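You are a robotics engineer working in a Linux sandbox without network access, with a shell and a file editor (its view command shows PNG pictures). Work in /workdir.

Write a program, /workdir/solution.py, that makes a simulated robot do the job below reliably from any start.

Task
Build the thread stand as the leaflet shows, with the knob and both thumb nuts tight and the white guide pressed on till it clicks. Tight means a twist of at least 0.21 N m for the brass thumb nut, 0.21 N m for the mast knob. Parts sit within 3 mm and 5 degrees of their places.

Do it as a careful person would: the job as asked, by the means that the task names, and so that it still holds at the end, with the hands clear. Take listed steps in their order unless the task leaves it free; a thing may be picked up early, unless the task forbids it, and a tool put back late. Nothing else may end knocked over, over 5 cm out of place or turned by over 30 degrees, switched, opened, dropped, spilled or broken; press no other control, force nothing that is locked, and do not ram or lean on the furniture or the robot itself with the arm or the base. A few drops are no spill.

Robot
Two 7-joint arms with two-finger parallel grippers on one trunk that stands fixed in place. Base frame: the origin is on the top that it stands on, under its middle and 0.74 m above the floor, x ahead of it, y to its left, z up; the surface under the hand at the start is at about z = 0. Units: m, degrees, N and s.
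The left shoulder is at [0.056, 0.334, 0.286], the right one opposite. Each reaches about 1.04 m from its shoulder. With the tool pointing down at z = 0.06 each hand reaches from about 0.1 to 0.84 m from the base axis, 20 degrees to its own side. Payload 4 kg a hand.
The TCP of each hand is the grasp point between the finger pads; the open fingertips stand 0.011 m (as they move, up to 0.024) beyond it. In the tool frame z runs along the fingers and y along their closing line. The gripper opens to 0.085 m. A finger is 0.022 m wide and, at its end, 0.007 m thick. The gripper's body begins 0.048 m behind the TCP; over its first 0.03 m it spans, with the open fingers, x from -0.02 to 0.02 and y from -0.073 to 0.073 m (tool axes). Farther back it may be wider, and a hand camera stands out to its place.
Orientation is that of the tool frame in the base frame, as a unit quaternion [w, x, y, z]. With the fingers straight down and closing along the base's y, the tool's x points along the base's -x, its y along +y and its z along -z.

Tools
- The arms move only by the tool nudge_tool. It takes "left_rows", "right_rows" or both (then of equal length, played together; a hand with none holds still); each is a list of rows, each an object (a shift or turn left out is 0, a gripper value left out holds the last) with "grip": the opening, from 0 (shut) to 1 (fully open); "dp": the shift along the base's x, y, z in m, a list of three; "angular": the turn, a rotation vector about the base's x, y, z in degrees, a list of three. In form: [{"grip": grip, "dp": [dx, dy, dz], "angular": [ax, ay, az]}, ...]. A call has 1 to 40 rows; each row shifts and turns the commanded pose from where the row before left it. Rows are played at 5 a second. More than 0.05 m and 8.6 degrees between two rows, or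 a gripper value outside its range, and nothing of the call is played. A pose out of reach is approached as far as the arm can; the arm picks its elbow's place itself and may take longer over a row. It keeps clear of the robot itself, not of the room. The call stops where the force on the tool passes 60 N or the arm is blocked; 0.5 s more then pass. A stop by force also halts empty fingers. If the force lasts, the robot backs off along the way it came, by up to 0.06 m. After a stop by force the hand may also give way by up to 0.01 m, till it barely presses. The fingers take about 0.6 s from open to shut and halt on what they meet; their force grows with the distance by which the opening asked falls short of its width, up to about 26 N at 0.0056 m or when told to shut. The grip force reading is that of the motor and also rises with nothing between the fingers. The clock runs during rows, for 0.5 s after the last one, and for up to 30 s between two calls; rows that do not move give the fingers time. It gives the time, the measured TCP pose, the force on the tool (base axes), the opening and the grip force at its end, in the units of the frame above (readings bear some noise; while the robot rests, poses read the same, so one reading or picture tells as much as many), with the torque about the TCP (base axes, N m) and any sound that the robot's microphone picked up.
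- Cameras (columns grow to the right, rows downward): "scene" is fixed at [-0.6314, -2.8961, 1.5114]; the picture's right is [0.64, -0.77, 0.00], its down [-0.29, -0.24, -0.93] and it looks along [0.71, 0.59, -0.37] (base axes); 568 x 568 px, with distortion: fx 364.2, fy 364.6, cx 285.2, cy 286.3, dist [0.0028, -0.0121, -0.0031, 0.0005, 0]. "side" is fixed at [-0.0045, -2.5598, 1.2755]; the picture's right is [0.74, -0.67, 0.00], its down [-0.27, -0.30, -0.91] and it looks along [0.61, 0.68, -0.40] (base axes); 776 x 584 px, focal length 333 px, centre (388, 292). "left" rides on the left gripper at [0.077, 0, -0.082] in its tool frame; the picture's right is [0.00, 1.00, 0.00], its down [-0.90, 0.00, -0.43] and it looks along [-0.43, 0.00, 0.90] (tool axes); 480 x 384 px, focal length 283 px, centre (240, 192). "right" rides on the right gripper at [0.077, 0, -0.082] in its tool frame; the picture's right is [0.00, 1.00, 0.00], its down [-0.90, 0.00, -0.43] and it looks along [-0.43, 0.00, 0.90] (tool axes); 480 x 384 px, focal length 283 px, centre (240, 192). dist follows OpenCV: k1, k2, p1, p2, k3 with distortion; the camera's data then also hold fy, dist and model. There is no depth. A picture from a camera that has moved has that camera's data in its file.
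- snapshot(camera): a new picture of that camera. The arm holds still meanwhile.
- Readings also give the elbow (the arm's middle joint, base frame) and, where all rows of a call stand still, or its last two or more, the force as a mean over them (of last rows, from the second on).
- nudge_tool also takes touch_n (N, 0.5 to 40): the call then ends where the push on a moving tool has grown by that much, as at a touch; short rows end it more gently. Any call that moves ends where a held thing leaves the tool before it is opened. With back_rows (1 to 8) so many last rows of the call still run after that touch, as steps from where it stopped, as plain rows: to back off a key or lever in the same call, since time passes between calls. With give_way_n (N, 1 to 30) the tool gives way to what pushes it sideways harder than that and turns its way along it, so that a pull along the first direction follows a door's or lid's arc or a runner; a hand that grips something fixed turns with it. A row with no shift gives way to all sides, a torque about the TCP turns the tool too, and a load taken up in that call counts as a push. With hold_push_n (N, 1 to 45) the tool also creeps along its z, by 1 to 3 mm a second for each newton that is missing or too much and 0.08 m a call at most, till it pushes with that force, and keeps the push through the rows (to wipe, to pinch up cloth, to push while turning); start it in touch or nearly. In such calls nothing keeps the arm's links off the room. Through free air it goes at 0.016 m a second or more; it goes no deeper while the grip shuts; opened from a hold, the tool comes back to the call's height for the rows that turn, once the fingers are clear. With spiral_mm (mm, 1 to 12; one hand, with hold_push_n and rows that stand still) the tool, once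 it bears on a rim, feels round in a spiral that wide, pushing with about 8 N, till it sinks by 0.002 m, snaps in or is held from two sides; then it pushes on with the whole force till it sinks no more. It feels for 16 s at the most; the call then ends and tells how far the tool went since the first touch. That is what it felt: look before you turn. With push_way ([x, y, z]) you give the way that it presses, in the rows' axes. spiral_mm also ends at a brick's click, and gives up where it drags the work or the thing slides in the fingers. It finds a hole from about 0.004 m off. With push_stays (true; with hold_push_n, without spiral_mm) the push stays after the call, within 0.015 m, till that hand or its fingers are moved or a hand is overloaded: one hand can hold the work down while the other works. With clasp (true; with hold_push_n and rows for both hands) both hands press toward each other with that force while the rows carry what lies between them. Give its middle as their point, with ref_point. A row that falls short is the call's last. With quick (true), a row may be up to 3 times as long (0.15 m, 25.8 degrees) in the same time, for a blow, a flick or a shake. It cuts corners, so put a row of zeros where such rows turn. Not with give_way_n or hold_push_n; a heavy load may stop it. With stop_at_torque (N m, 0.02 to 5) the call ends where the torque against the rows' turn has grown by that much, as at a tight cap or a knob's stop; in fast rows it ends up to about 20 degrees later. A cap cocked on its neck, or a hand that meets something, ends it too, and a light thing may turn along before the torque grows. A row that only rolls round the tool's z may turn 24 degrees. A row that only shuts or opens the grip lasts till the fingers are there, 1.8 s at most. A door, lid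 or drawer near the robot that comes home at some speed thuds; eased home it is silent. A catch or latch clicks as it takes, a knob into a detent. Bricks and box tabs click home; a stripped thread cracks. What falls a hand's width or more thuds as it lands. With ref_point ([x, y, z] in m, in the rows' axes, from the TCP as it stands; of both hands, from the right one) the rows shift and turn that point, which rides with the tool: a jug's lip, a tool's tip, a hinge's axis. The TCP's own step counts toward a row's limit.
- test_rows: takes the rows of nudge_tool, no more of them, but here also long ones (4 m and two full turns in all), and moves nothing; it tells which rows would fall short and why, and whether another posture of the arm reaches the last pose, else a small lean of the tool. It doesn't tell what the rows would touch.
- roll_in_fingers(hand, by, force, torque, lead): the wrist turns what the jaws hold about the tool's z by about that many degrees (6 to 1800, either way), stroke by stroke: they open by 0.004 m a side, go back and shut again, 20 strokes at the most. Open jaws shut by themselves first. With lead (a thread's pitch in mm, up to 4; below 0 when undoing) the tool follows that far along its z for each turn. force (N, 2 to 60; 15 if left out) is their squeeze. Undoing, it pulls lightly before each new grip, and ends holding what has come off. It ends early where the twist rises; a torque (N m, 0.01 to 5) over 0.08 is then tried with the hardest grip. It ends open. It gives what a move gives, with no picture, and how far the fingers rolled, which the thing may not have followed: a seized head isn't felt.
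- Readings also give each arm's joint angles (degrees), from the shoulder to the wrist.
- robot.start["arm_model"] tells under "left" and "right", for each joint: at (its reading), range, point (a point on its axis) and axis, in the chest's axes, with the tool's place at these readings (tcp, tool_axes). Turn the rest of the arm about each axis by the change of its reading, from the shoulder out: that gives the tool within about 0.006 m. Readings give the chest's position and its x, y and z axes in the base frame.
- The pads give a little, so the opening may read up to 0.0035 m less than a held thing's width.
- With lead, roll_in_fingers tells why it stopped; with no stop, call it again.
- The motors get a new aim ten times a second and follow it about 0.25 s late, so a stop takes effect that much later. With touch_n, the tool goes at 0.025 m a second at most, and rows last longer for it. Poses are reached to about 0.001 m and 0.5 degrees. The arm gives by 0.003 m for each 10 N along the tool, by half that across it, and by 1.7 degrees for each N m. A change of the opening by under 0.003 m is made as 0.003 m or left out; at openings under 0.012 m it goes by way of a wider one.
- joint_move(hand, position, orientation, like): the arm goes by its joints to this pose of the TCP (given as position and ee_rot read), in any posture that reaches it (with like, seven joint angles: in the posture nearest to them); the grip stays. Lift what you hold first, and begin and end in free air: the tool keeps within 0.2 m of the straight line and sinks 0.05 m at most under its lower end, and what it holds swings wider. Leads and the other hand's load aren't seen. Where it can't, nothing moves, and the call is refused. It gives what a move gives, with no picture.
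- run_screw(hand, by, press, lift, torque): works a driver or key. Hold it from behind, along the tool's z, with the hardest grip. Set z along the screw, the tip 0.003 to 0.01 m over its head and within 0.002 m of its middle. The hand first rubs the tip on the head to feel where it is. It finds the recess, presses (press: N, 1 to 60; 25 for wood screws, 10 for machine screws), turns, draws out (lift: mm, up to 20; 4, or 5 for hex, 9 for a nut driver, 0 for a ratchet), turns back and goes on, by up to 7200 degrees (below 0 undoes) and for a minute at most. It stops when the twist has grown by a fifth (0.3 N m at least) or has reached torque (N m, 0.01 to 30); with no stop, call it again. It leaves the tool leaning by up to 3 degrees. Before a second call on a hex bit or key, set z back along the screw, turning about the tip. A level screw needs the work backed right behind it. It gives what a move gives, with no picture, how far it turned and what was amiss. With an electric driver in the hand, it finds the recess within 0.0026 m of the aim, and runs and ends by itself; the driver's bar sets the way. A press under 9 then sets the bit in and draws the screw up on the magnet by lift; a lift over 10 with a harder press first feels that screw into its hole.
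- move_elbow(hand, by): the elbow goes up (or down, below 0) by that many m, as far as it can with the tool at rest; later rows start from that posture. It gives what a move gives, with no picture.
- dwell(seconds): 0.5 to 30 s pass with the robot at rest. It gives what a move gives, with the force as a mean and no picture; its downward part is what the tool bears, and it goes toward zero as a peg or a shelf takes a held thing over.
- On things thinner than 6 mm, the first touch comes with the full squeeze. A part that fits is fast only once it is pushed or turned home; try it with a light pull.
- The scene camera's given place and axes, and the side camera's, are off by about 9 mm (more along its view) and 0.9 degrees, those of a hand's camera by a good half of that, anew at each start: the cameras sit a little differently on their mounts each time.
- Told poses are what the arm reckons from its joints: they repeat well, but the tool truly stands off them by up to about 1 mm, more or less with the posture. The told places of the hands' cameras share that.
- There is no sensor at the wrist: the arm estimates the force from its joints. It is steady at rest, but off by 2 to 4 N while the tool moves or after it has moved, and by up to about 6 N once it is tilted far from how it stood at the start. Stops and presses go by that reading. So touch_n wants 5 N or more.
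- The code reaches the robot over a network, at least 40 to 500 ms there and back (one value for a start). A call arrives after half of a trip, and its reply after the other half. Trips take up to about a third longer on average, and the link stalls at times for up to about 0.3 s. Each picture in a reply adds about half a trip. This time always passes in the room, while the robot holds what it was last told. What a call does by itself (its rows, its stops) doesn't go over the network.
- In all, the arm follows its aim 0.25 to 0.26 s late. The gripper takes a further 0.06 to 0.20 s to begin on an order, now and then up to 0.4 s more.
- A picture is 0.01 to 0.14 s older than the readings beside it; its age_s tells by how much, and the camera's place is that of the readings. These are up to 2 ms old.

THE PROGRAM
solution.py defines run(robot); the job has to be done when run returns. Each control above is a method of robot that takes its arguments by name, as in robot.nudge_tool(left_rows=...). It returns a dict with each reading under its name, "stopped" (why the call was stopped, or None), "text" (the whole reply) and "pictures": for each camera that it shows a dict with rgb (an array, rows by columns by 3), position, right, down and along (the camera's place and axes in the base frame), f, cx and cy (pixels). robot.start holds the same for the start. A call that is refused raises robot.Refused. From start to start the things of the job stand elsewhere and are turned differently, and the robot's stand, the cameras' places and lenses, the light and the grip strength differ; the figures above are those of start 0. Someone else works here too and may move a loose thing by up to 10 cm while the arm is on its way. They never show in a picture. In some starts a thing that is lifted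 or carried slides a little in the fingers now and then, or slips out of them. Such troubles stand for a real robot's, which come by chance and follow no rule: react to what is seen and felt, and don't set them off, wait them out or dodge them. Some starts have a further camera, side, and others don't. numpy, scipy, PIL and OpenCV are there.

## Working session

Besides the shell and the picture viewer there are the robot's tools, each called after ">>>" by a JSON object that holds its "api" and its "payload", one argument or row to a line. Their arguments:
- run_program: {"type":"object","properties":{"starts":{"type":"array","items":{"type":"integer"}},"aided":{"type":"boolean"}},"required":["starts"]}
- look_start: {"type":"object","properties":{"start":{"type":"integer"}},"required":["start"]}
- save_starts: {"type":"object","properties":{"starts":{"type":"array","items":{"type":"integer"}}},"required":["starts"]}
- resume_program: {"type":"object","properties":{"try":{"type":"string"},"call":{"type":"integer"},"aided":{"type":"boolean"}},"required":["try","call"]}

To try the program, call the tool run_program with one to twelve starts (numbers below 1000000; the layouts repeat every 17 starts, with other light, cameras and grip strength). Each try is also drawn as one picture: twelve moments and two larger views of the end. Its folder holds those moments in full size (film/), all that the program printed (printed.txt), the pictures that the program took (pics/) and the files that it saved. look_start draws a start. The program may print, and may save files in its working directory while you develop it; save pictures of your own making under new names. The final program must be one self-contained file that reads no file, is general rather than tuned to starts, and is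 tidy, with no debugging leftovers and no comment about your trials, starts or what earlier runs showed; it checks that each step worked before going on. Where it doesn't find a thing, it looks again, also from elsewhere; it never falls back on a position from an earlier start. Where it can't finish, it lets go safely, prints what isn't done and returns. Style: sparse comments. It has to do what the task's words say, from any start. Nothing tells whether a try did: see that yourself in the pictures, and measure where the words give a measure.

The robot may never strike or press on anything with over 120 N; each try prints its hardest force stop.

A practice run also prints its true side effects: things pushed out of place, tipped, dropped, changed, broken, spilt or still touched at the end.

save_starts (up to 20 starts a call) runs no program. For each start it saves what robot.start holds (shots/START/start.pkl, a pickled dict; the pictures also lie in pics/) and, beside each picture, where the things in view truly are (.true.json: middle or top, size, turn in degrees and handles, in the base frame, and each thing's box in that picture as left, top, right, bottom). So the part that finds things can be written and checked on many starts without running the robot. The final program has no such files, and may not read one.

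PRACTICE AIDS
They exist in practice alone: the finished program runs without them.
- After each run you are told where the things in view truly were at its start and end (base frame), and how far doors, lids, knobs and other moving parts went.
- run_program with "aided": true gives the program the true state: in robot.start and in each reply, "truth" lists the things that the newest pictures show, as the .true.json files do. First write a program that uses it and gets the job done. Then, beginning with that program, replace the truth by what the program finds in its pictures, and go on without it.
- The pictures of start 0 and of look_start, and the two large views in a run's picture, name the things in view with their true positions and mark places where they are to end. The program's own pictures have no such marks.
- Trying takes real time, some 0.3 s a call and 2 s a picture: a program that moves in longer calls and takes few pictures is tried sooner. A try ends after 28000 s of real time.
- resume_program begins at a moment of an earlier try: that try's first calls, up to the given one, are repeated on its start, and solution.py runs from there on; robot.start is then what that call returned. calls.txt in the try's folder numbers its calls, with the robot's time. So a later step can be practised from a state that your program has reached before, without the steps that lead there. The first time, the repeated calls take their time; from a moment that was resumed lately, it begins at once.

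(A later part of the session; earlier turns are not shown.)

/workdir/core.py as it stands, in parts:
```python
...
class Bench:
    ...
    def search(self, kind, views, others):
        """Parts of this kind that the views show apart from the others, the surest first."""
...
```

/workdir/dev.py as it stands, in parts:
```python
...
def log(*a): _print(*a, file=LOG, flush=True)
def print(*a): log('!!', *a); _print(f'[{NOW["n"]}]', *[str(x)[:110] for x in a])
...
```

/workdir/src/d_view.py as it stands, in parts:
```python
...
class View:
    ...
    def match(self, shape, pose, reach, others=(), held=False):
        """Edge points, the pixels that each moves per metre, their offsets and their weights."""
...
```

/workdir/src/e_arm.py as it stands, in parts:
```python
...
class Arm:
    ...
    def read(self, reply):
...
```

```bash
cd /workdir; grep -n "STEP\|!!" runs/017_start3/log.txt | cut -c1-130; n=$(grep -n "STEP 15" runs/017_start3/log.txt | cut -d: -f1); sed -n "$n,\$p" runs/017_start3/log.txt | cut -c1-170 | head -70
```

```text
39:STEP 0 china guide after call 37 t68.0 cpu 17
67:STEP 1 tension disc after call 57 t121.7 cpu 19
88:STEP 2 tension disc after call 70 t141.3 cpu 20
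109:STEP 3 tension disc after call 83 t163.0 cpu 25
131:STEP 4 tension disc after call 97 t188.6 cpu 26
152:STEP 5 tension spring after call 110 t211.4 cpu 29
175:STEP 6 tension spring after call 125 t247.8 cpu 36
198:STEP 7 brass thumb nut after call 140 t279.3 cpu 40
207:!! the brass thumb nut is not where it was
216:!! the brass thumb nut is not where it was
294:STEP 8 brass thumb nut after call 211 t528.8 cpu 98
340:STEP 9 cork pad after call 249 t657.4 cpu 100
362:STEP 10 cork pad after call 263 t691.1 cpu 108
385:STEP 11 cone holder after call 278 t722.4 cpu 113
409:STEP 12 cone holder after call 294 t758.1 cpu 115
430:STEP 13 purple yarn cone after call 307 t782.2 cpu 117
452:STEP 14 orange yarn cone after call 321 t811.6 cpu 119
475:STEP 15 green mast after call 336 t847.4 cpu 122
487:!! the green mast did not come up
539:!! the green mast is not to be made out
575:!! there is no way to take the green mast
582:!! there is no way to take the green mast
592:!! there is no way to take the green mast
599:!! there is no way to take the green mast
609:!! there is no way to take the green mast
629:!! the green mast is not to be made out
669:!! the green mast is not to be made out
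685:!! the green mast is not to be made out
686:!! Stopped: the green mast could not be fitted. Not done: green mast, silver mast, guide arm, mast knob
STEP 15 green mast after call 336 t847.4 cpu 122
   #337 t851.0 l7 [-30.2, -185.0, 141.2] F[-0.6, -0.3, 0.8] w84.8 J3,7 -23,30  
   view 86 #338 look_at
 check: True green mast [-39.8, -200.4, -0.2] t90 s0.68 
 plan: right cost 86 tilt 45 tool [-19.4, 0.0, 119.5] w 18.0 to [0.0, 32.0, 17.0] 
   #339 t856.8 l19 [335.0, 353.9, 330.5] F[-0.4, 0.8, 1.8] w84.8 J3,7 -1,2  
   #340 t862.4 r21 [-125.5, -199.0, 51.9] F[-1.6, 1.9, -1.9] w31.6 J3,7 11,-12  
   view 87 #341 take
 pinpoint: [1.7, 1.6, -0.3] 0.7deg like 0.52 
   #342 t866.4 r12 [-92.8, -199.9, 18.5] F[-1.0, 3.0, -0.9] w31.6 J3,7 10,-11 {'touch_n': 9} 
   #343 t867.4 r1 [-92.7, -200.0, 18.4] F[-0.8, 3.1, -0.9] w18.0 J3,7 10,-11  
   #344 t868.8 r3 [-92.5, -199.8, 49.2] F[-1.1, 0.8, -2.0] w0.0 J3,7 10,-15  {'stopped': 'row 3 (: the held thing left the tool; the commanded pose is now th', 'stopped i
!! the green mast did not come up
   #345 t869.9 r1 [-92.5, -199.8, 49.1] F[-1.3, 1.0, -2.2] w32.0 J3,7 10,-15  
   #346 t871.1 r3 [-113.9, -199.2, 70.0] F[-2.2, 0.9, 0.1] w32.0 J3,7 10,-15  
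   #347 t875.8 r20 [-429.7, -296.9, 291.7] F[-0.8, 1.2, -0.6] w32.0 J3,7 15,3  
   #348 t881.0 l19 [-36.6, -208.0, 228.3] F[2.8, -1.5, 1.5] w84.8 J3,7 -13,5  
   view 88 #349 look_at
   #350 t886.9 l23 [-35.2, -192.6, 228.8] F[0.9, 0.5, 1.1] w84.8 J3,7 8,-155  
   view 89 #351 look_at
 seek: green mast [13.1, -119.4, 63.6] t12 s0.57 
   #352 t888.9 l2 [9.5, -131.7, 217.9] F[-0.1, -0.4, 1.5] w84.8 J3,7 8,-149  
   view 90 #353 look_at
 check: False green mast LOST 
   #354 t896.0 l23 [11.9, -128.7, 227.1] F[0.5, 0.4, -0.6] w84.8 J3,7 -27,3  
   view 91 #355 look_at
   #356 t898.2 l4 [147.3, -164.5, 185.9] F[-0.8, -1.0, 0.8] w84.8 J3,7 -19,-11  
   view 92 #357 look_at
   #358 t903.3 l16 [334.4, 353.7, 330.6] F[0.7, -0.7, 1.4] w84.8 J3,7 -16,-3  
   #359 t906.1 r11 [-171.0, -183.7, 186.0] F[0.2, -0.2, -0.7] w85.2 J3,7 -7,34  
   view 93 #360 look_at
   #361 t909.4 r11 [-428.8, -295.7, 290.9] F[-1.4, 0.7, -1.9] w85.2 J3,7 14,2  
   #362 t913.7 l14 [13.0, -50.3, 217.4] F[0.3, -1.5, 0.7] w84.8 J3,7 21,-148  
   view 94 #363 look_at
   #364 t917.3 l6 [18.9, -169.5, 141.3] F[0.1, 0.2, 1.7] w84.8 J3,7 12,-117  
   view 95 #365 look_at
   #366 t920.4 l5 [-54.0, -20.5, 205.8] F[-0.7, -0.9, 2.7] w84.8 J3,7 20,-147  
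   view 96 #367 look_at
   #368 t924.9 l14 [334.7, 355.0, 329.4] F[1.3, 0.0, 1.8] w84.8 J3,7 -4,1  
   #369 t928.4 r10 [-419.2, 73.9, 265.3] F[0.7, 1.1, 0.2] w85.2 J3,7 -29,-98  
   view 97 #370 look_at
   #371 t932.1 r8 [-157.4, 149.6, 130.7] F[-0.1, -0.2, 0.5] w85.2 J3,7 -33,-100  
   view 98 #372 look_at
   #373 t936.5 r12 [-419.2, -166.3, 265.2] F[0.3, -0.3, -0.7] w85.2 J3,7 -16,-43  
   view 99 #374 look_at
   #375 t939.7 r10 [-150.2, 73.5, 265.2] F[-0.3, -0.2, -1.5] w85.2 J3,7 -38,-115  
   view 100 #376 look_at
 seek: green mast [114.2, 133.3, 0.8] t90 s0.52 (7s)
   #377 t943.9 r12 [-429.5, -296.5, 291.2] F[-0.1, 1.5, 0.9] w85.2 J3,7 -28,-2  
   #378 t946.9 l11 [113.7, 151.3, 142.0] F[0.4, -0.4, 2.1] w84.8 J3,7 -24,24  
   view 101 #379 look_at
 check: False green mast [124.3, 130.5, 1.2] t90 s0.62 
   #380 t950.5 l13 [104.5, 131.1, 141.9] F[-1.0, 0.8, 2.9] w84.8 J3,7 -40,77  
   view 102 #381 look_at
 check: False green mast LOST 
   #382 t954.5 l13 [124.2, 122.1, 227.3] F[0.1, 0.8, 1.9] w84.8 J3,7 -26,26  
   view 103 #383 look_at
 seek: green mast [-13.6, 114.5, 57.7] t18 s0.52 
   #384 t957.1 l4 [-7.5, 126.6, 212.5] F[1.0, 0.8, 1.6] w84.8 J3,7 -39,37  
   view 104 #385 look_at
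 check: False green mast [-25.5, 117.8, 53.5] t25 s0.58 
   #386 t960.7 l13 [-48.4, 130.6, 204.2] F[0.0, -2.4, 2.0] w84.8 J3,7 -56,96  
   view 105 #387 look_at
 check: False green mast [-130.4, 141.8, 56.1] t15 s0.50 
!! the green mast is not to be made out
   #388 t968.8 l30 [335.2, 354.5, 331.2] F[2.4, -2.0, 1.9] w84.8 J3,7 -5,1  
   #389 t973.8 r22 [-130.1, 128.1, 210.8] F[-0.9, 0.3, 0.6] w85.2 J3,7 -61,43  
   view 106 #390 look_at
 check: False green mast LOST 
   #391 t980.9 r26 [-130.3, 132.8, 228.2] F[0.2, -1.0, -0.7] w85.2 J3,7 -18,-114  
```

```bash
cd /workdir; export OMP_NUM_THREADS=1; python3 rv.py 017_start3 2 1.3 86 87 -88 -89; sed -n 198,262p runs/017_start3/log.txt | cut -c1-150
```

```text
STEP 7 brass thumb nut after call 140 t279.3 cpu 40
   #141 t283.2 l15 [334.8, 354.8, 331.1] F[2.0, 0.2, 1.0] w22.4 J3,7 17,8  
   #142 t285.9 r10 [-353.3, -18.3, 111.9] F[-0.6, -0.3, 0.2] w84.8 J3,7 10,-23  
   view 44 #143 look_at
 check: True brass thumb nut [-330.1, -32.6, 7.5] t0 s0.86 
 plan: left cost 29 tilt 0 tool [0.0, 0.0, 29.4] w 27.2 to [-66.0, -52.0, 50.8] 
   #144 t289.1 r9 [-428.6, -296.3, 290.3] F[0.6, 0.0, -0.3] w84.8 J3,7 35,4  
   #145 t294.5 l23 [-330.3, -32.6, 74.7] F[1.3, 1.7, 1.6] w41.2 J3,7 -21,28  
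   view 45 #146 take
!! the brass thumb nut is not where it was
   #147 t300.7 l23 [335.9, 353.4, 330.5] F[0.5, 0.7, 2.6] w41.2 J3,7 16,7  
   #148 t303.4 r9 [-353.4, -19.5, 112.0] F[-1.1, -1.4, 0.3] w84.8 J3,7 13,-22  
   view 46 #149 look_at
 check: True brass thumb nut [-330.1, -32.5, 6.8] t0 s0.53 
 plan: left cost 33 tilt 0 tool [0.0, 0.0, 30.9] w 27.2 to [-66.0, -52.0, 50.8] 
   #150 t307.3 r9 [-427.4, -296.2, 290.0] F[-0.3, -0.5, 0.1] w84.8 J3,7 38,5  
   #151 t313.3 l23 [-330.5, -32.5, 76.7] F[2.7, -0.3, 0.7] w41.2 J3,7 -18,10  
   view 47 #152 take
!! the brass thumb nut is not where it was
   #153 t318.9 l23 [335.0, 355.0, 331.1] F[-0.4, 0.5, 1.6] w41.2 J3,7 18,8  
   #154 t321.4 r9 [-354.3, -18.1, 111.0] F[-0.7, -1.5, 1.1] w84.8 J3,7 13,-22  
   view 48 #155 look_at
 check: False brass thumb nut [-383.2, -98.1, 2.0] t28 s0.86 
   #156 t325.9 r13 [-355.9, -51.6, 98.0] F[0.4, 0.0, -1.7] w84.8 J3,7 42,-116  
   view 49 #157 look_at
 check: True brass thumb nut [-377.0, -94.7, 6.9] t1 s0.90 
 plan: none (49s)
 plan: left cost 33 tilt 0 tool [0.0, 0.0, 26.9] w 27.2 to [-66.0, -52.0, 50.8] 
 plan: left cost 82 tilt -60 tool [17.2, 0.0, 119.9] w 18.0 to [25.0, -200.0, -0.0] 
   #158 t357.6 r5 [-333.5, -103.3, 221.5] F[0.0, -0.1, -1.1] w84.8 J3,7 53,-129  
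   view 50 #159 look_at
 check: True green mast [-344.6, -110.2, 65.9] t0 s0.00 
 plan: left cost 82 tilt -60 tool [17.2, 0.0, 119.9] w 18.0 to [25.0, -200.0, -0.0] 
   #160 t362.4 r11 [-428.7, -296.8, 291.4] F[-0.8, 0.0, -1.5] w84.8 J3,7 29,4  
   #161 t368.9 l25 [-288.4, -107.7, 143.0] F[0.2, 1.3, 3.9] w32.4 J3,7 -10,-50  
   view 51 #162 take
 pinpoint: [0.3, -0.5, -0.2] 0.7deg like 0.80 
   #163 t372.4 l12 [-327.2, -109.2, 120.1] F[3.7, 2.5, 4.2] w32.4 J3,7 -11,-49 {'touch_n': 9} 
   #164 t374.1 l1 [-327.4, -109.5, 120.3] F[4.4, 3.2, 5.6] w18.0 J3,7 -11,-49  
   #165 t375.5 l4 [-327.8, -109.0, 150.3] F[1.3, 1.2, 2.9] w18.0 J3,7 -11,-52  
   #166 t382.5 l31 [-95.5, -200.2, 42.1] F[1.7, -2.9, 1.2] w18.0 J3,7 19,-104  
   view 52 #167 hover
 fit_held: [0.3, -0.6, 0.6] [0.8, -1.3, -0.5] e0.73 true-est [-0.1, 0.2, -0.5] tilt 89 
   #168 t384.9 l8 [-94.4, -199.5, 17.6] F[-0.9, -3.0, 2.5] w18.0 J3,7 20,-106 {'touch_n': 7} 
 lower: left -1.0 of 0.0, off [0.6, 1.0] 
   #169 t385.9 l1 [-94.4, -199.7, 17.8] F[-0.8, -3.0, 3.2] w27.6 J3,7 20,-106  
   #170 t387.1 l3 [-118.3, -198.7, 56.1] F[-0.2, -2.5, 0.9] w27.6 J3,7 20,-105  
   view 53 #171 let_go
 check: True green mast [-39.9, -200.5, -0.7] t90 s0.70 
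   #172 t393.0 l23 [335.2, 355.0, 330.7] F[0.3, -0.2, 1.6] w27.6 J3,7 11,6  
   #173 t396.0 r12 [-403.2, -101.3, 112.2] F[-1.7, 0.0, 0.0] w84.8 J3,7 8,44  
   view 54 #174 look_at
 check: True brass thumb nut [-377.0, -94.7, 6.7] t1 s0.86 
 plan: left cost 34 tilt 0 tool [0.0, 0.0, 26.9] w 27.2 to [-66.0, -52.0, 50.8] 
   #175 t400.0 r12 [-428.5, -297.0, 291.7] F[0.5, -0.3, -0.8] w84.8 J3,7 26,4  
   #176 t406.3 l28 [-377.0, -94.5, 70.6] F[0.3, 1.0, 1.9] w41.6 J3,7 -0,-79  
   view 55 #177 take
 pinpoint: [-1.4, 0.2, -2.4] 0.7deg like 0.82 
   #178 t409.5 l12 [-377.5, -93.2, 24.1] F[-0.7, 1.1, 4.6] w41.6 J3,7 0,-80 {'touch_n': 9} 
   #179 t411.2 l1 [-377.5, -93.2, 24.1] F[-0.9, 1.4, 4.3] w27.6 J3,7 0,-80  
   #180 t412.6 l4 [-377.5, -93.2, 54.7] F[0.8, -0.6, 0.6] w27.6 J3,7 0,-79  
   #181 t416.4 l15 [-65.6, -50.9, 99.8] F[1.5, -0.1, 2.2] w27.6 J3,7 22,-124  
   view 56 #182 hover
 fit_held: [0.3, -0.3, -0.3] [0.3, -2.0, 0.0] e0.67 true-est [1.7, -0.3, -2.7] tilt 1 
 true_place: [0.4, -0.4, 0.0] 
```

View /workdir/v.png

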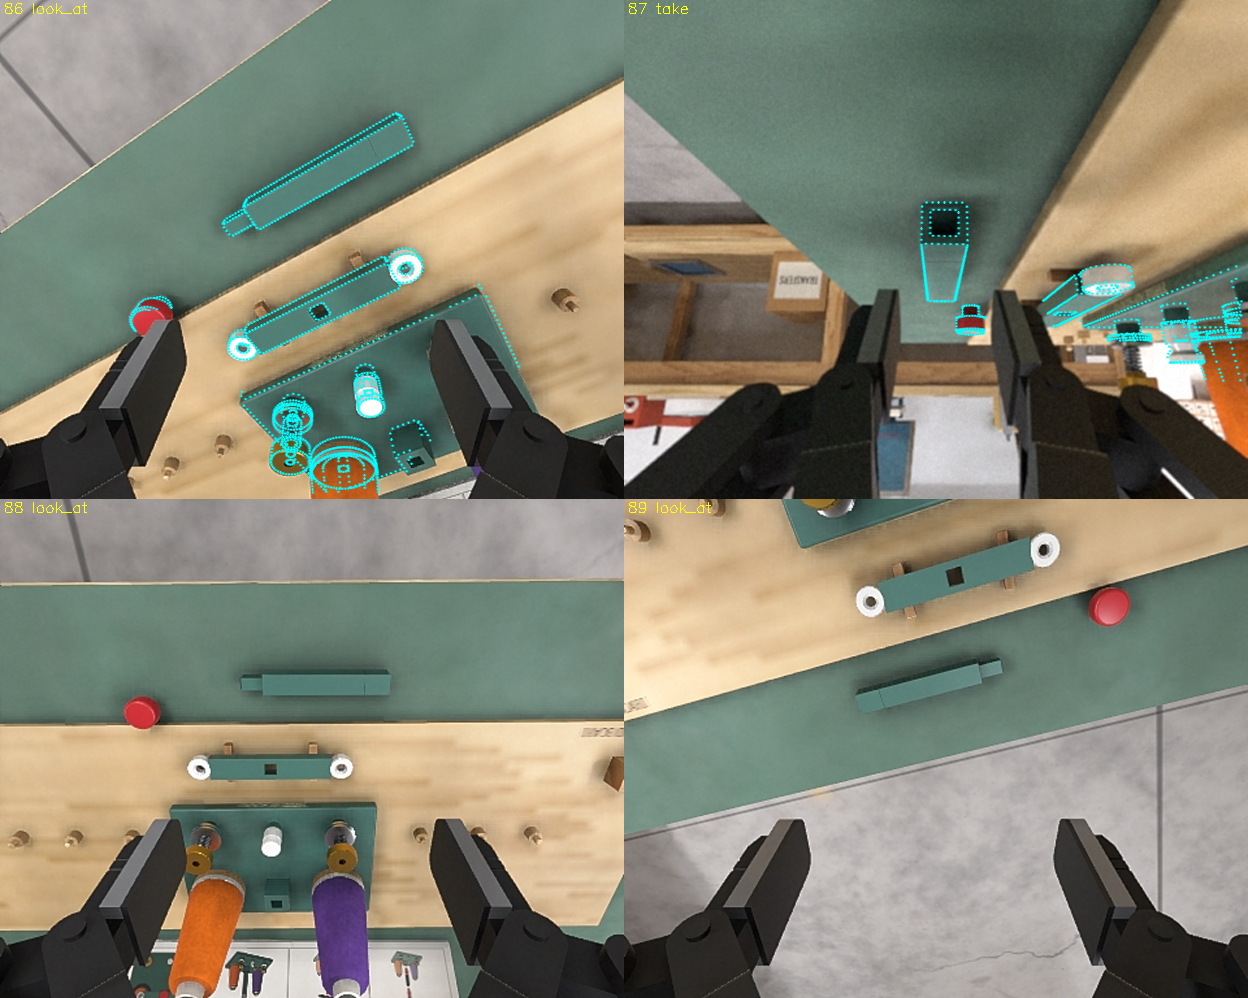

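```bash
cd /workdir; for s in 0 6 8; do echo == $s; grep -B3 -A12 "!!" runs/017_start$s/log.txt | grep -v "view\|plan:" | cut -c1-150 | head -48; done
```

```text
== 0
   #244 t668.5 r2 [-220.7, -112.8, 66.6] F[-0.6, 1.2, 0.6] w72.4 J3,7 -46,112  
!! the cork pad is not where it was
   #246 t669.9 r2 [-204.6, -128.9, 125.3] F[-0.5, 1.0, -0.9] w85.1 J3,7 -50,119  
 check: True cork pad [-220.4, -112.2, 5.0] t1 s0.51 
   #248 t678.2 r2 [-220.5, -112.3, 67.5] F[0.8, 1.1, 0.8] w72.4 J3,7 -43,104  
!! the cork pad is not where it was
   #250 t679.5 r2 [-208.3, -132.2, 125.0] F[0.1, 0.3, -1.7] w85.1 J3,7 -46,107  
 check: False cork pad [-296.5, -65.6, 2.4] t1 s0.85 
   #252 t688.1 r38 [-304.9, -69.9, 124.0] F[0.4, 1.6, 1.0] w85.1 J3,7 -3,-107  
 check: True cork pad [-295.9, -65.5, 4.5] t1 s0.75 
   #254 t697.6 r11 [-295.8, -64.8, 67.8] F[-0.6, 1.8, 0.4] w72.4 J3,7 -6,-84  
 pinpoint: [0.2, 0.2, -0.4] 1.0deg like 0.81 
   #256 t700.8 r12 [-295.8, -65.7, 23.5] F[0.0, 1.4, 2.5] w72.4 J3,7 -6,-82 {'touch_n': 9} 
   #257 t702.5 r1 [-295.8, -65.7, 23.7] F[0.0, 1.4, 2.6] w57.6 J3,7 -6,-82  
--
   #418 t1084.5 l4 [1.7, 32.2, 332.5] F[1.2, 0.7, -2.9] w36.1 J3,7 77,-126  
 seated: 0.83 1.7 
!! The thread stand is built.
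   #420 t1086.1 r1 [-478.0, -296.4, 291.0] F[-0.3, 0.4, -0.1] w84.7 J3,7 -6,0  
   #421 t1089.7 l14 [284.5, 355.0, 330.8] F[-0.7, -0.3, -1.2] w85.1 J3,7 47,18  
== 6
   #264 t652.8 l1 [-420.2, 27.7, 38.4] F[1.2, 0.7, 1.3] w33.6 J3,7 -26,34  
   #265 t654.0 l3 [-419.9, 27.8, 67.7] F[0.3, -0.4, 0.2] w33.6 J3,7 -27,35  
   #266 t655.7 l11 [-283.3, -6.6, 119.5] F[0.2, 1.6, 1.3] w0.0 J3,7 -25,30  {'stopped': 'row 4 (: the held thing left the tool; the commanded pose is 
!! the left hand fell short: stopped in row 4 (left hand): the held thing left the tool; the commanded pose is now the measured one
   #267 t656.9 l1 [-283.5, -6.6, 119.7] F[0.4, 2.0, 2.0] w46.5 J3,7 -25,30  
   #268 t658.0 l3 [-281.6, -5.4, 150.1] F[-1.3, 0.6, -0.1] w46.5 J3,7 -26,32  
   #269 t663.1 l21 [353.3, -142.1, 133.4] F[0.0, 2.1, 3.5] w85.1 J3,7 0,-8  
 check: False cone holder [390.1, -179.9, 22.9] t17 s0.71 
   #271 t668.7 l22 [379.6, -140.3, 138.9] F[-0.4, -0.6, 1.2] w85.1 J3,7 12,-132  
 check: False cone holder [390.1, -179.9, 22.6] t17 s0.74 
   #273 t677.2 l25 [358.3, -175.3, 97.7] F[0.2, 1.8, 4.7] w34.3 J3,7 13,-30  
 pinpoint: [-0.0, -0.1, -0.1] 0.1deg like 0.73 
--
   #336 t817.9 l1 [303.7, 88.4, 80.0] F[-0.7, -0.4, 2.1] w45.8 J3,7 -4,30  
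   #337 t819.2 l4 [303.5, 88.1, 110.0] F[0.1, 1.4, -1.5] w45.8 J3,7 -5,31  
   #338 t820.5 l9 [242.3, 60.6, 203.9] F[0.7, 2.1, 1.9] w0.0 J3,7 -8,34  {'stopped': 'row 4 (: the held thing left the tool; the commanded pose is now
!! the left hand fell short: stopped in row 4 (left hand): the held thing left the tool; the commanded pose is now the measured one
   #339 t821.9 l1 [242.0, 60.3, 204.0] F[-0.1, -0.3, 0.8] w61.6 J3,7 -8,34  
   #340 t822.8 l2 [241.8, 60.6, 234.0] F[-0.4, 1.0, 0.7] w61.6 J3,7 -8,34  
   #341 t824.1 l1 [242.6, 51.9, 227.6] F[-0.8, 1.5, 1.9] w85.1 J3,7 -9,38  
 seek: orange yarn cone [307.4, 83.2, 56.8] t1 s0.77 
   #343 t825.8 l3 [303.7, 99.0, 203.0] F[-1.2, -0.1, 1.7] w85.1 J3,7 -5,32  
 check: True orange yarn cone [307.2, 82.9, 57.3] t1 s0.77 
   #345 t827.4 l2 [306.9, 81.1, 154.7] F[0.7, 0.6, 1.6] w62.3 J3,7 -7,39  
 pinpoint: [0.1, 0.0, -0.1] 0.0deg like 0.79 
--
   #431 t1029.2 l4 [-0.1, 32.1, 335.0] F[-0.8, 0.9, 1.2] w36.7 J3,7 26,-34  
 seated: 0.89 1.5 
!! The thread stand is built.
   #433 t1030.7 r1 [-427.3, -296.2, 290.7] F[0.7, 0.4, -1.3] w84.7 J3,7 19,3  
   #434 t1033.9 l13 [334.7, 355.5, 331.1] F[1.0, 1.5, 1.6] w85.1 J3,7 39,16  
== 8
   #377 t1076.3 l3 [2.2, 33.4, 331.0] F[0.0, 2.0, 1.8] w36.0 J3,7 34,-39  
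 seated: 0.82 1.3 
!! The thread stand is built.
   #379 t1078.9 r1 [-427.0, -296.9, 291.0] F[0.5, 0.2, -1.8] w85.2 J3,7 12,2  
   #380 t1082.5 l13 [334.6, 355.5, 330.8] F[-0.2, -0.4, 0.0] w85.2 J3,7 43,18  
```

```bash
cd /workdir; for s in 0 3 6 8; do echo == $s; grep "STEP\|fit_held\|lower:\|seated" runs/017_start$s/log.txt | sed 's/ after call.*//; s/fit_held://; s/true-est/te/; s/lower: left//; s/seated://; s/STEP //' | tr -d ',' | awk '/^[0-9]/{printf "\n%s", substr($0,1,10); next}{printf " |%s", $0}'; done | cut -c1-170
```

```text
== 0

0 china gu |  [-0.7 -0.1 0.1] [0.0 1.0 -0.2] e0.85 te [0.9 -0.4 -0.9] tilt 1  |  8.4 of 10.5 off [0.4 -0.0]  |  0.91 0.1 
1 tension  |  [0.1 0.2 0.1] [-0.3 0.1 0.0] e0.65 te [0.6 -0.1 0.2] tilt 0  |  -0.3 of 34.5 off [-0.0 0.3]  |  0.68 1.5 
2 tension  |  [0.6 -0.1 0.1] [0.1 -0.6 0.0] e0.65 te [0.3 -0.1 -0.7] tilt 1  |  -0.2 of 27.6 off [-0.7 0.1]  |  0.68 0.1 
3 tension  |  [0.9 0.2 -0.5] [-0.2 -0.9 0.0] e0.63 te [0.8 0.2 0.6] tilt 1  |  0.3 of 34.5 off [-0.1 -0.1]  |  0.78 1.1 
4 tension  |  [-0.4 0.1 -0.3] [-0.1 -0.3 0.0] e0.52 te [1.2 -0.2 -0.0] tilt 0  |  0.1 of 27.6 off [-0.1 0.2]  |  0.72 1.3 
5 tension  |  [0.0 -0.3 0.4] [0.3 -0.2 -0.0] e0.62 te [0.1 0.8 -1.0] tilt 1  |  -0.4 of 25.7 off [-0.3 -0.3]  |  0.39 1.0 
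6 tension  |  [-0.0 0.2 0.6] [-0.4 -2.2 -0.0] e0.42 te [0.4 -0.6 -1.3] tilt 3  |  24.0 of 25.7 off [0.6 -0.4]  |  0.46 -1.1 
7 brass th |  [-0.9 -0.2 0.1] [0.3 0.4 -0.0] e0.86   |  6.0 of 7.7 off [-0.5 0.1]  |  0.67 -1.2 
8 brass th |  [-0.9 0.2 1.4] [-0.3 -1.6 -0.0] e0.69   |  -0.3 of 0.0 off [-0.7 -0.3]  |  [-0.1 0.2 1.0] [-0.2 0.1 0.0] e0.82   |  5.0 of 7.7 off [0.4 -0.2]  |  0.63 -0.9 
9 cork pad |  [0.4 0.1 -0.4] [0.0 -0.9 -0.0] e0.75 te [0.9 -0.5 -1.2] tilt 0  |  1.0 of 64.0 off [-0.0 -0.0]  |  0.90 0.4 
10 cork pa |  [-0.8 0.1 0.8] [0.1 -0.7 -0.1] e0.61 te [0.7 0.4 -0.0] tilt 1  |  -0.0 of 64.0 off [0.9 0.3]  |  0.80 1.2 
11 cone ho |  [-0.3 0.3 0.3] [-0.1 0.0 -0.0] e0.64 te [0.6 -0.4 0.7] tilt 0  |  2.0 of 65.9 off [0.0 -0.1]  |  0.67 1.9 
12 cone ho |  [-0.8 -0.1 0.2] [0.4 0.1 0.0] e0.62 te [0.2 -0.8 0.4] tilt 0  |  1.5 of 65.9 off [0.2 0.1]  |  0.70 1.9 
13 purple  |  [1.2 -0.3 -0.1] [0.1 0.3 0.0] e0.70 te [-0.4 -0.3 0.7] tilt 1  |  1.4 of 65.9 off [-0.2 0.5]  |  0.77 1.5 
14 orange  |  [0.6 -0.1 -0.6] [-0.5 -0.3 0.1] e0.64 te [-1.0 0.2 1.9] tilt 1  |  2.8 of 65.9 off [-0.3 0.1]  |  0.75 2.7 
15 green m |  [-0.7 0.2 0.2] [0.3 0.1 -0.2] e0.72 te [-0.3 0.2 -0.0] tilt 1  |  0.3 of 19.5 off [-0.3 -0.5]  |  0.63 0.3 
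16 silver  |  [-0.7 0.1 -0.1] [0.4 -0.6 0.3] e0.63 te [1.0 0.3 0.8] tilt 1  |  0.4 of 19.5 off [-0.4 -0.4]  |  0.69 1.2 
17 guide a |  [-0.2 0.4 0.3] [-0.4 -0.2 0.1] e0.71 te [0.2 -0.4 1.2] tilt 1  |  0.9 of 17.5 off [-0.1 -0.7]  |  0.68 1.8 
18 mast kn |  [-0.7 -0.0 0.1] [0.0 0.5 -0.0] e0.61 te [1.2 -0.3 -0.0] tilt 0  |  6.2 of 7.5 off [0.3 -0.5]  |  0.83 1.7 == 3

0 china gu |  [-1.3 0.0 0.2] [0.0 2.4 -0.1] e0.68 te [0.4 0.0 0.1] tilt 3  |  9.7 of 10.5 off [0.3 -0.8]  |  0.68 0.8 
1 tension  |  [-0.2 0.1 0.5] [-0.0 -0.3 0.0] e0.71 te [-0.2 0.1 -0.2] tilt 1  |  0.1 of 34.5 off [-0.2 0.4]  |  0.84 1.8 
2 tension  |  [-0.9 0.1 -0.0] [-0.1 -0.2 0.0] e0.63 te [0.2 0.0 0.0] tilt 1  |  -0.3 of 27.6 off [-0.5 0.0]  |  0.74 1.4 
3 tension  |  [0.2 -0.2 -0.4] [0.2 -1.2 -0.0] e0.65 te [1.6 0.4 -0.6] tilt 1  |  0.3 of 34.5 off [0.5 -0.1]  |  0.83 0.5 
4 tension  |  [0.1 -0.2 0.0] [0.3 -1.0 -0.0] e0.65 te [1.0 0.6 0.2] tilt 1  |  0.5 of 27.6 off [-0.0 0.7]  |  0.79 1.5 
5 tension  |  [-0.8 0.1 0.5] [-0.0 -1.1 -0.0] e0.60 te [2.1 0.4 -2.3] tilt 2  |  24.6 of 25.7 off [0.3 0.4]  |  0.43 1.5 
6 tension  |  [-0.5 -0.0 1.4] [-0.0 -2.9 -0.0] e0.63 te [2.6 0.4 -2.9] tilt 3  |  22.5 of 25.7 off [-0.4 0.5]  |  0.40 -0.5 
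7 brass th |  [0.3 -0.6 0.6] [0.8 -1.3 -0.5] e0.73 te [-0.1 0.2 -0.5] tilt 89  |  -1.0 of 0.0 off [0.6 1.0]  |  [0.3 -0.3 -0.3] [0.3 -2.0 0.0] e0.67 te [1.7 -0.3 -2.7] ti
8 brass th |  [-1.6 -0.2 0.6] [0.1 2.0 0.0] e0.79   |  4.2 of 7.7 off [-0.3 -0.8]  |  0.83 -0.4 
9 cork pad |  [-0.4 0.2 0.7] [-0.3 0.4 0.0] e0.70 te [0.4 0.1 -1.3] tilt 2  |  0.7 of 64.0 off [-0.7 -0.1]  |  0.89 0.9 
10 cork pa |  [-0.1 -0.1 -0.8] [0.1 -0.5 -0.0] e0.80 te [1.3 -0.4 -1.7] tilt 1  |  49.6 of 64.0 off [0.4 0.3]  |  0.90 -0.2 
11 cone ho |  [0.1 -0.0 1.1] [0.0 0.0 0.0] e0.60 te [-1.4 0.4 4.1] tilt 1  |  35.9 of 65.9 off [0.6 0.6]  |  0.75 0.7 
12 cone ho |  [-0.8 -0.2 0.2] [0.1 -0.0 0.0] e0.66 te [0.3 0.2 -0.7] tilt 1  |  1.0 of 65.9 off [0.7 0.5]  |  0.76 1.6 
13 purple  |  [1.2 0.2 -1.2] [0.1 -0.1 -0.0] e0.68 te [-0.7 0.3 1.4] tilt 1  |  2.6 of 65.9 off [-0.1 -0.4]  |  0.75 2.5 
14 orange  |  [0.9 -0.2 -0.5] [0.9 0.5 0.4] e0.72 te [-2.5 -0.5 6.4] tilt 1  |  8.5 of 65.9 off [-0.4 -1.0]  |  0.79 2.9 
15 green m== 6

0 china gu |  [-0.1 -0.2 0.9] [0.2 2.2 -0.1] e0.79 te [-1.3 -0.1 -1.1] tilt 4  |  12.0 of 10.5 off [-0.0 -0.6]  |  0.88 1.5 
1 tension  |  [0.1 0.0 0.4] [-0.1 -0.1 -0.0] e0.64 te [0.0 0.3 -1.0] tilt 0  |  0.3 of 34.5 off [0.6 -0.0]  |  0.80 -0.5 
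2 tension  |  [-0.0 -0.0 0.0] [-0.1 -0.3 -0.0] e0.58 te [-0.3 0.1 -0.6] tilt 0  |  0.6 of 27.6 off [0.1 -0.1]  |  0.74 -0.3 
3 tension  |  [-0.6 0.3 -0.9] [-0.4 -0.7 0.0] e0.62 te [0.2 -0.3 -0.6] tilt 1  |  0.1 of 34.5 off [0.5 0.1]  |  0.83 1.1 
4 tension  |  [0.0 0.3 -0.7] [-0.4 -0.8 -0.0] e0.59 te [-0.1 -0.1 -0.7] tilt 0  |  0.6 of 27.6 off [-0.3 -0.1]  |  0.75 1.7 
5 tension  |  [-0.3 0.2 0.6] [-0.3 -0.9 0.0] e0.55 te [0.4 -1.1 -1.1] tilt 1  |  11.5 of 25.7 off [0.1 -0.3]  |  0.34 -0.5 
6 tension  |  [-0.5 -0.1 1.0] [0.3 -2.3 0.0] e0.56 te [0.9 -0.4 -2.3] tilt 3  |  10.8 of 25.7 off [-0.1 0.6]  |  0.34 -0.7 
7 brass th |  [-0.5 -0.0 0.4] [-0.0 -1.8 -0.0] e0.66   |  5.6 of 7.7 off [1.0 0.4]  |  0.72 -1.4 
8 brass th |  [-0.9 -0.0 1.0] [0.0 -1.2 0.0] e0.71   |  4.1 of 7.7 off [0.2 -0.5]  |  0.88 -0.1 
9 cork pad |  [-0.0 -0.1 0.8] [0.5 -0.5 0.0] e0.62 te [0.0 -0.6 -2.0] tilt 2  |  -0.0 of 64.0 off [-0.3 0.6]  |  0.85 0.7 
10 cork pa |  [-0.0 -0.0 0.2] [0.1 -0.0 0.0] e0.86 te [-0.2 0.2 -0.7] tilt 1  |  -0.1 of 64.0 off [0.5 0.6]  |  0.90 0.2 
11 cone ho |  [-0.0 0.0 -0.6] [-0.1 2.0 -0.1] e0.60 te [-0.7 -0.6 0.8] tilt 3  |  1.8 of 65.9 off [0.1 0.2]  |  0.83 2.5 
12 cone ho |  [0.5 0.1 -1.6] [-0.1 0.3 -0.5] e0.56 te [-1.2 -0.3 0.4] tilt 96  |  1.2 of 0.0 off [-0.1 0.1]  |  [-2.4 0.3 8.7] [-0.3 4.4 0.6] e0.69 te [0.0 -0.2 -0.1] til
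13 purple  |  [1.1 -0.1 -1.4] [0.2 0.0 0.0] e0.70 te [-1.7 -0.3 1.3] tilt 0  |  2.1 of 65.9 off [-0.4 0.7]  |  0.76 1.4 
14 orange  |  [1.4 0.0 -0.8] [0.0 0.0 -0.0] e0.75 te [-1.8 -0.7 2.2] tilt 1  |  2.8 of 65.9 off [0.5 -0.8]  |  0.75 2.0 
15 green m |  [-0.2 -0.4 0.3] [-0.0 0.4 -0.1] e0.63 te [-0.5 0.0 -0.8] tilt 0  |  0.3 of 19.5 off [-0.1 0.1]  |  0.59 1.5 
16 silver  |  [-0.4 -0.0 0.7] [0.4 0.6 0.2] e0.65 te [-0.2 -0.7 -0.4] tilt 1  |  -0.4 of 19.5 off [-0.4 -0.5]  |  0.58 0.3 
17 guide a |  [0.1 -0.1 -0.4] [0.2 -0.4 0.0] e0.74 te [0.1 -0.1 0.0] tilt 1  |  1.3 of 17.5 off [0.1 -0.4]  |  0.73 1.2 
18 mast kn |  [-0.3 0.3 1.0] [-0.4 0.3 0.0] e0.55   |  5.7 of 7.5 off [0.3 -0.8]  |  0.89 1.5 == 8

0 china gu |  [-0.9 0.0 0.9] [0.0 0.6 0.1] e0.78 te [2.7 -0.1 -0.2] tilt 1  |  0.1 of 10.5 off [-0.5 1.5]  |  0.88 -0.3 
1 tension  |  [-0.5 0.1 0.0] [-0.2 -0.3 0.0] e0.71 te [0.9 0.1 -0.1] tilt 0  |  -0.1 of 34.5 off [0.2 0.1]  |  0.85 0.4 
2 tension  |  [-0.4 -0.0 0.4] [-0.0 -0.7 0.0] e0.65 te [1.2 -0.1 -0.6] tilt 0  |  -0.2 of 27.6 off [0.3 0.2]  |  0.82 1.2 
3 tension  |  [-0.4 0.3 -0.3] [-0.5 -0.0 0.0] e0.57 te [1.2 -0.3 0.4] tilt 1  |  0.3 of 34.5 off [0.4 0.1]  |  0.81 1.0 
4 tension  |  [0.4 0.3 -0.1] [-0.4 -0.9 0.0] e0.57 te [2.0 -0.2 -0.1] tilt 0  |  0.5 of 27.6 off [0.6 -0.1]  |  0.83 1.8 
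5 tension  |  [-1.1 -0.1 0.8] [0.1 -1.8 0.0] e0.68 te [2.6 0.1 -1.9] tilt 1  |  23.8 of 25.7 off [0.3 0.8]  |  0.46 0.8 
6 tension  |  [-0.1 -0.0 0.3] [-0.1 -0.6 0.0] e0.27 te [1.4 1.0 -1.2] tilt 2  |  -0.3 of 25.7 off [0.5 0.5]  |  0.44 0.7 
7 brass th |  [-0.2 0.2 -0.4] [-0.2 -0.1 0.0] e0.88 te [1.0 0.3 -0.6] tilt 0  |  4.8 of 7.7 off [0.3 -0.6]  |  0.87 -0.6 
8 brass th |  [-0.8 0.4 -0.0] [-0.4 -0.6 -0.0] e0.74 te [0.4 -1.1 -1.5] tilt 1  |  6.0 of 7.7 off [1.3 0.5]  |  0.82 0.6 
9 cork pad |  [-0.2 0.3 -0.1] [-0.5 -1.1 -0.0] e0.82 te [1.2 -0.4 -1.5] tilt 1  |  0.2 of 64.0 off [-0.3 -0.2]  |  0.91 1.2 
10 cork pa |  [-0.5 0.1 -0.8] [0.1 -0.4 -0.0] e0.69 te [2.1 0.3 -1.9] tilt 2  |  59.6 of 64.0 off [0.1 0.6]  |  0.89 0.2 
11 cone ho |  [-0.7 0.2 -0.4] [-0.2 -0.3 -0.0] e0.59 te [-0.6 -0.1 0.8] tilt 0  |  1.8 of 65.9 off [0.4 -0.4]  |  0.68 0.7 
12 cone ho |  [0.1 0.4 0.1] [0.1 0.1 -0.0] e0.63 te [0.4 -1.7 -1.2] tilt 1  |  0.3 of 65.9 off [0.7 -0.2]  |  0.59 1.4 
13 purple  |  [-0.3 0.3 0.1] [-0.8 0.3 -0.0] e0.57 te [0.3 1.3 1.0] tilt 0  |  2.2 of 65.9 off [-0.1 -0.8]  |  0.78 2.3 
14 orange  |  [-0.1 0.2 0.1] [-0.3 -0.0 0.0] e0.55 te [-1.3 0.2 -0.6] tilt 0  |  0.5 of 65.9 off [0.4 0.5]  |  0.75 2.5 
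15 green m |  [-0.5 0.4 -0.4] [0.0 -0.3 0.3] e0.77 te [1.1 0.5 -1.4] tilt 1  |  0.6 of 19.5 off [0.0 -0.5]  |  0.52 1.0 
16 silver  |  [-0.2 0.3 0.7] [0.1 -0.1 0.3] e0.50 te [1.2 -0.7 0.5] tilt 1  |  -0.0 of 19.5 off [0.6 -0.8]  |  0.51 1.6 
17 guide a |  [0.1 1.0 0.2] [-1.0 0.1 -0.2] e0.76 te [-0.3 0.2 0.7] tilt 1  |  0.9 of 17.5 off [0.2 -0.3]  |  0.68 0.6 
18 mast kn |  [-0.4 0.5 -0.2] [-0.5 0.9 -0.0] e0.59 te [0.6 -0.9 -1.0] tilt 1  |  5.6 of 7.5 off [0.2 -0.4]  |  0.82 1.3 
```

```bash
cd /workdir; cat > sc.py <<'E'
import sys,re,glob
for run in sys.argv[1:]:
    L=open(f'runs/{run}/log.txt').read().split('\n'); out=''
    for l in L:
        if l.startswith('STEP') and ('nut' in l or 'knob' in l): out+='\n'+run+' '+l[5:18]+': '
        m=re.match(r"\s+#(\d+) t([\d.]+) [lr](\d+) \[.*?, .*?, (.*?)\] F\[.*?, .*?, (.*?)\] w([\d.]+) J3,7 (-?\d+),(-?\d+) (.*)",l)
        if m:
            n,t,rows,z,f,w,j3,j7,rest=m.groups()
            if 'stop_at_torque' in rest:
                tq=re.search(r"stop_at_torque': ([\d.]+)",rest).group(1); st=re.search(r"'stopped': 'row (\d+)",rest)
                out+=f"[{tq[1:]} {st.group(1) if st else '-'}/{rows} z{float(z):.1f} F{float(f):.0f}] "
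    print(out)
E
python3 sc.py 017_start0 017_start3 017_start6 017_start8; grep -m2 "stop_at_torque.*stopped" runs/017_start0/log.txt | cut -c1-600; ls runs/017_start0 | grep -v "^v\|state"
```

```text
017_start0 7 brass thumb: [.3 -/20 z86.0 F5] [.27 -/12 z83.6 F0] [.27 -/12 z83.0 F0] [.27 -/12 z82.3 F-0] [.27 -/12 z82.0 F0] [.27 -/12 z80.0 F0] [.27 -/12 z79.7 F0] [.27 2/12 z78.9 F0] [.35 -/16 z78.7 F0] [.27 11/14 z77.5 F-0] [.35 -/16 z77.5 F0] [.27 2/12 z75.8 F0] [.35 2/16 z75.7 F-1] [.35 2/16 z75.7 F-1] 
017_start0 8 brass thumb: [.3 -/20 z84.9 F4] [.27 -/14 z82.1 F-0] [.27 -/14 z81.1 F0] [.27 -/14 z80.2 F0] [.27 -/14 z79.0 F-1] [.27 -/14 z79.4 F-1] [.27 -/14 z78.1 F2] [.27 14/14 z77.6 F1] [.35 9/16 z77.9 F-0] [.35 -/16 z77.9 F-0] [.27 2/14 z76.7 F1] [.35 -/16 z75.4 F-0] [.27 -/14 z75.8 F-0] [.27 1/14 z75.2 F-0] [.35 12/16 z75.1 F0] 
017_start0 18 mast knob : [.3 2/19 z296.5 F0] [.27 -/14 z295.1 F1] [.27 -/12 z294.8 F0] [.27 -/12 z293.9 F0] [.27 -/12 z292.8 F1] [.27 -/12 z291.7 F-0] [.27 -/12 z291.1 F-1] [.27 -/12 z290.0 F0] [.27 -/12 z289.2 F0] [.27 3/12 z288.2 F1] [.35 6/16 z288.2 F-0] [.35 -/16 z288.1 F-1] [.27 2/14 z287.1 F0] [.35 6/16 z287.2 F-1] 

017_start3 7 brass thumb: [.3 -/20 z79.2 F4] [.27 -/11 z78.3 F2] [.27 -/11 z77.2 F2] [.27 -/11 z76.3 F1] [.27 -/11 z75.5 F2] [.27 -/11 z75.0 F4] [.27 -/11 z73.4 F4] [.27 -/11 z72.6 F0] [.27 -/11 z71.7 F2] [.27 8/11 z70.6 F-0] [.35 2/16 z70.4 F1] [.35 3/16 z70.4 F2] 
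017_start3 8 brass thumb: [.3 -/19 z81.2 F5] [.27 -/12 z79.2 F2] [.27 -/11 z78.6 F0] [.27 -/11 z77.6 F-1] [.27 -/11 z76.8 F-1] [.27 -/11 z75.6 F0] [.27 5/11 z74.9 F1] [.35 -/16 z74.9 F0] [.27 -/13 z72.9 F2] [.27 10/11 z72.6 F3] [.35 7/16 z72.7 F3] [.35 5/16 z72.7 F1] 

017_start6 7 brass thumb: [.3 -/20 z84.2 F4] [.27 -/11 z81.4 F1] [.27 -/11 z80.3 F-1] [.27 -/11 z80.1 F0] [.27 -/11 z79.0 F1] [.27 -/11 z78.1 F2] [.27 4/11 z77.6 F3] [.35 -/16 z77.3 F2] [.27 -/13 z76.4 F2] [.27 11/11 z75.7 F1] [.35 9/16 z75.7 F0] [.35 3/16 z75.7 F2] 
017_start6 8 brass thumb: [.3 -/20 z85.1 F6] [.27 -/11 z84.2 F-0] [.27 -/11 z83.7 F-0] [.27 4/12 z82.5 F2] [.35 -/16 z82.3 F1] [.27 -/13 z81.0 F2] [.27 -/12 z80.1 F1] [.27 -/12 z79.6 F2] [.27 -/12 z78.3 F1] [.27 3/12 z77.9 F-1] [.35 -/16 z77.8 F1] [.27 5/13 z76.1 F1] [.35 2/16 z76.0 F1] [.35 2/16 z75.9 F0] 
017_start6 18 mast knob : [.3 -/20 z296.3 F5] [.27 -/12 z295.7 F2] [.27 -/11 z294.5 F2] [.27 -/11 z293.7 F-1] [.27 -/11 z293.1 F-0] [.27 -/11 z291.9 F1] [.27 -/11 z291.0 F1] [.27 -/11 z290.1 F0] [.27 4/11 z289.8 F3] [.35 4/16 z289.9 F2] [.35 4/16 z289.9 F0] 

017_start8 7 brass thumb: [.3 -/22 z84.8 F4] [.27 -/11 z82.7 F0] [.27 -/11 z81.3 F-1] [.27 -/11 z80.6 F-1] [.27 -/11 z80.0 F-2] [.27 -/11 z79.3 F-2] [.27 -/11 z78.5 F-0] [.27 -/11 z77.0 F-1] [.27 6/11 z76.4 F-0] [.35 3/16 z76.6 F-1] [.35 2/16 z76.6 F-1] 
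017_start8 8 brass thumb: [.3 -/19 z85.0 F4] [.27 -/12 z81.5 F0] [.27 -/11 z80.9 F0] [.27 -/11 z80.2 F0] [.27 -/11 z79.2 F0] [.27 -/11 z78.7 F-0] [.27 -/11 z77.1 F-0] [.27 -/12 z76.1 F1] [.27 10/11 z75.5 F-1] [.35 3/16 z75.6 F1] [.35 3/16 z75.5 F1] 
017_start8 18 mast knob : [.3 -/21 z294.6 F3] [.27 -/12 z292.0 F0] [.27 -/11 z291.3 F-1] [.27 -/11 z290.2 F-0] [.27 -/11 z289.5 F-1] [.27 -/11 z288.3 F1] [.27 -/11 z287.8 F-2] [.27 -/11 z287.1 F3] [.27 4/11 z285.9 F-1] [.35 5/16 z286.0 F-1] [.35 3/16 z286.1 F2] 
   #167 t388.5 r12 [-65.9, -51.5, 78.9] F[-2.6, -1.1, 0.0] w27.9 J3,7 -47,95 {'stop_at_torque': 0.27} {'stopped': 'row 2 (: the torque grew by the amount asked; the commanded pose is', 'stopped in row': 'the torque grew by the amount asked; the commanded pose is now the measured one'}
   #171 t406.1 r14 [-66.0, -51.4, 77.5] F[0.9, -0.2, -0.3] w27.3 J3,7 15,-23 {'stop_at_torque': 0.27} {'stopped': 'row 11 : the torque grew by the amount asked; the commanded pose is', 'stopped in row': 'the torque grew by the amount asked; the commanded pose is now the measured one'}
calls.txt
film
film.png
log.txt
pics
printed.txt
solution.py
```

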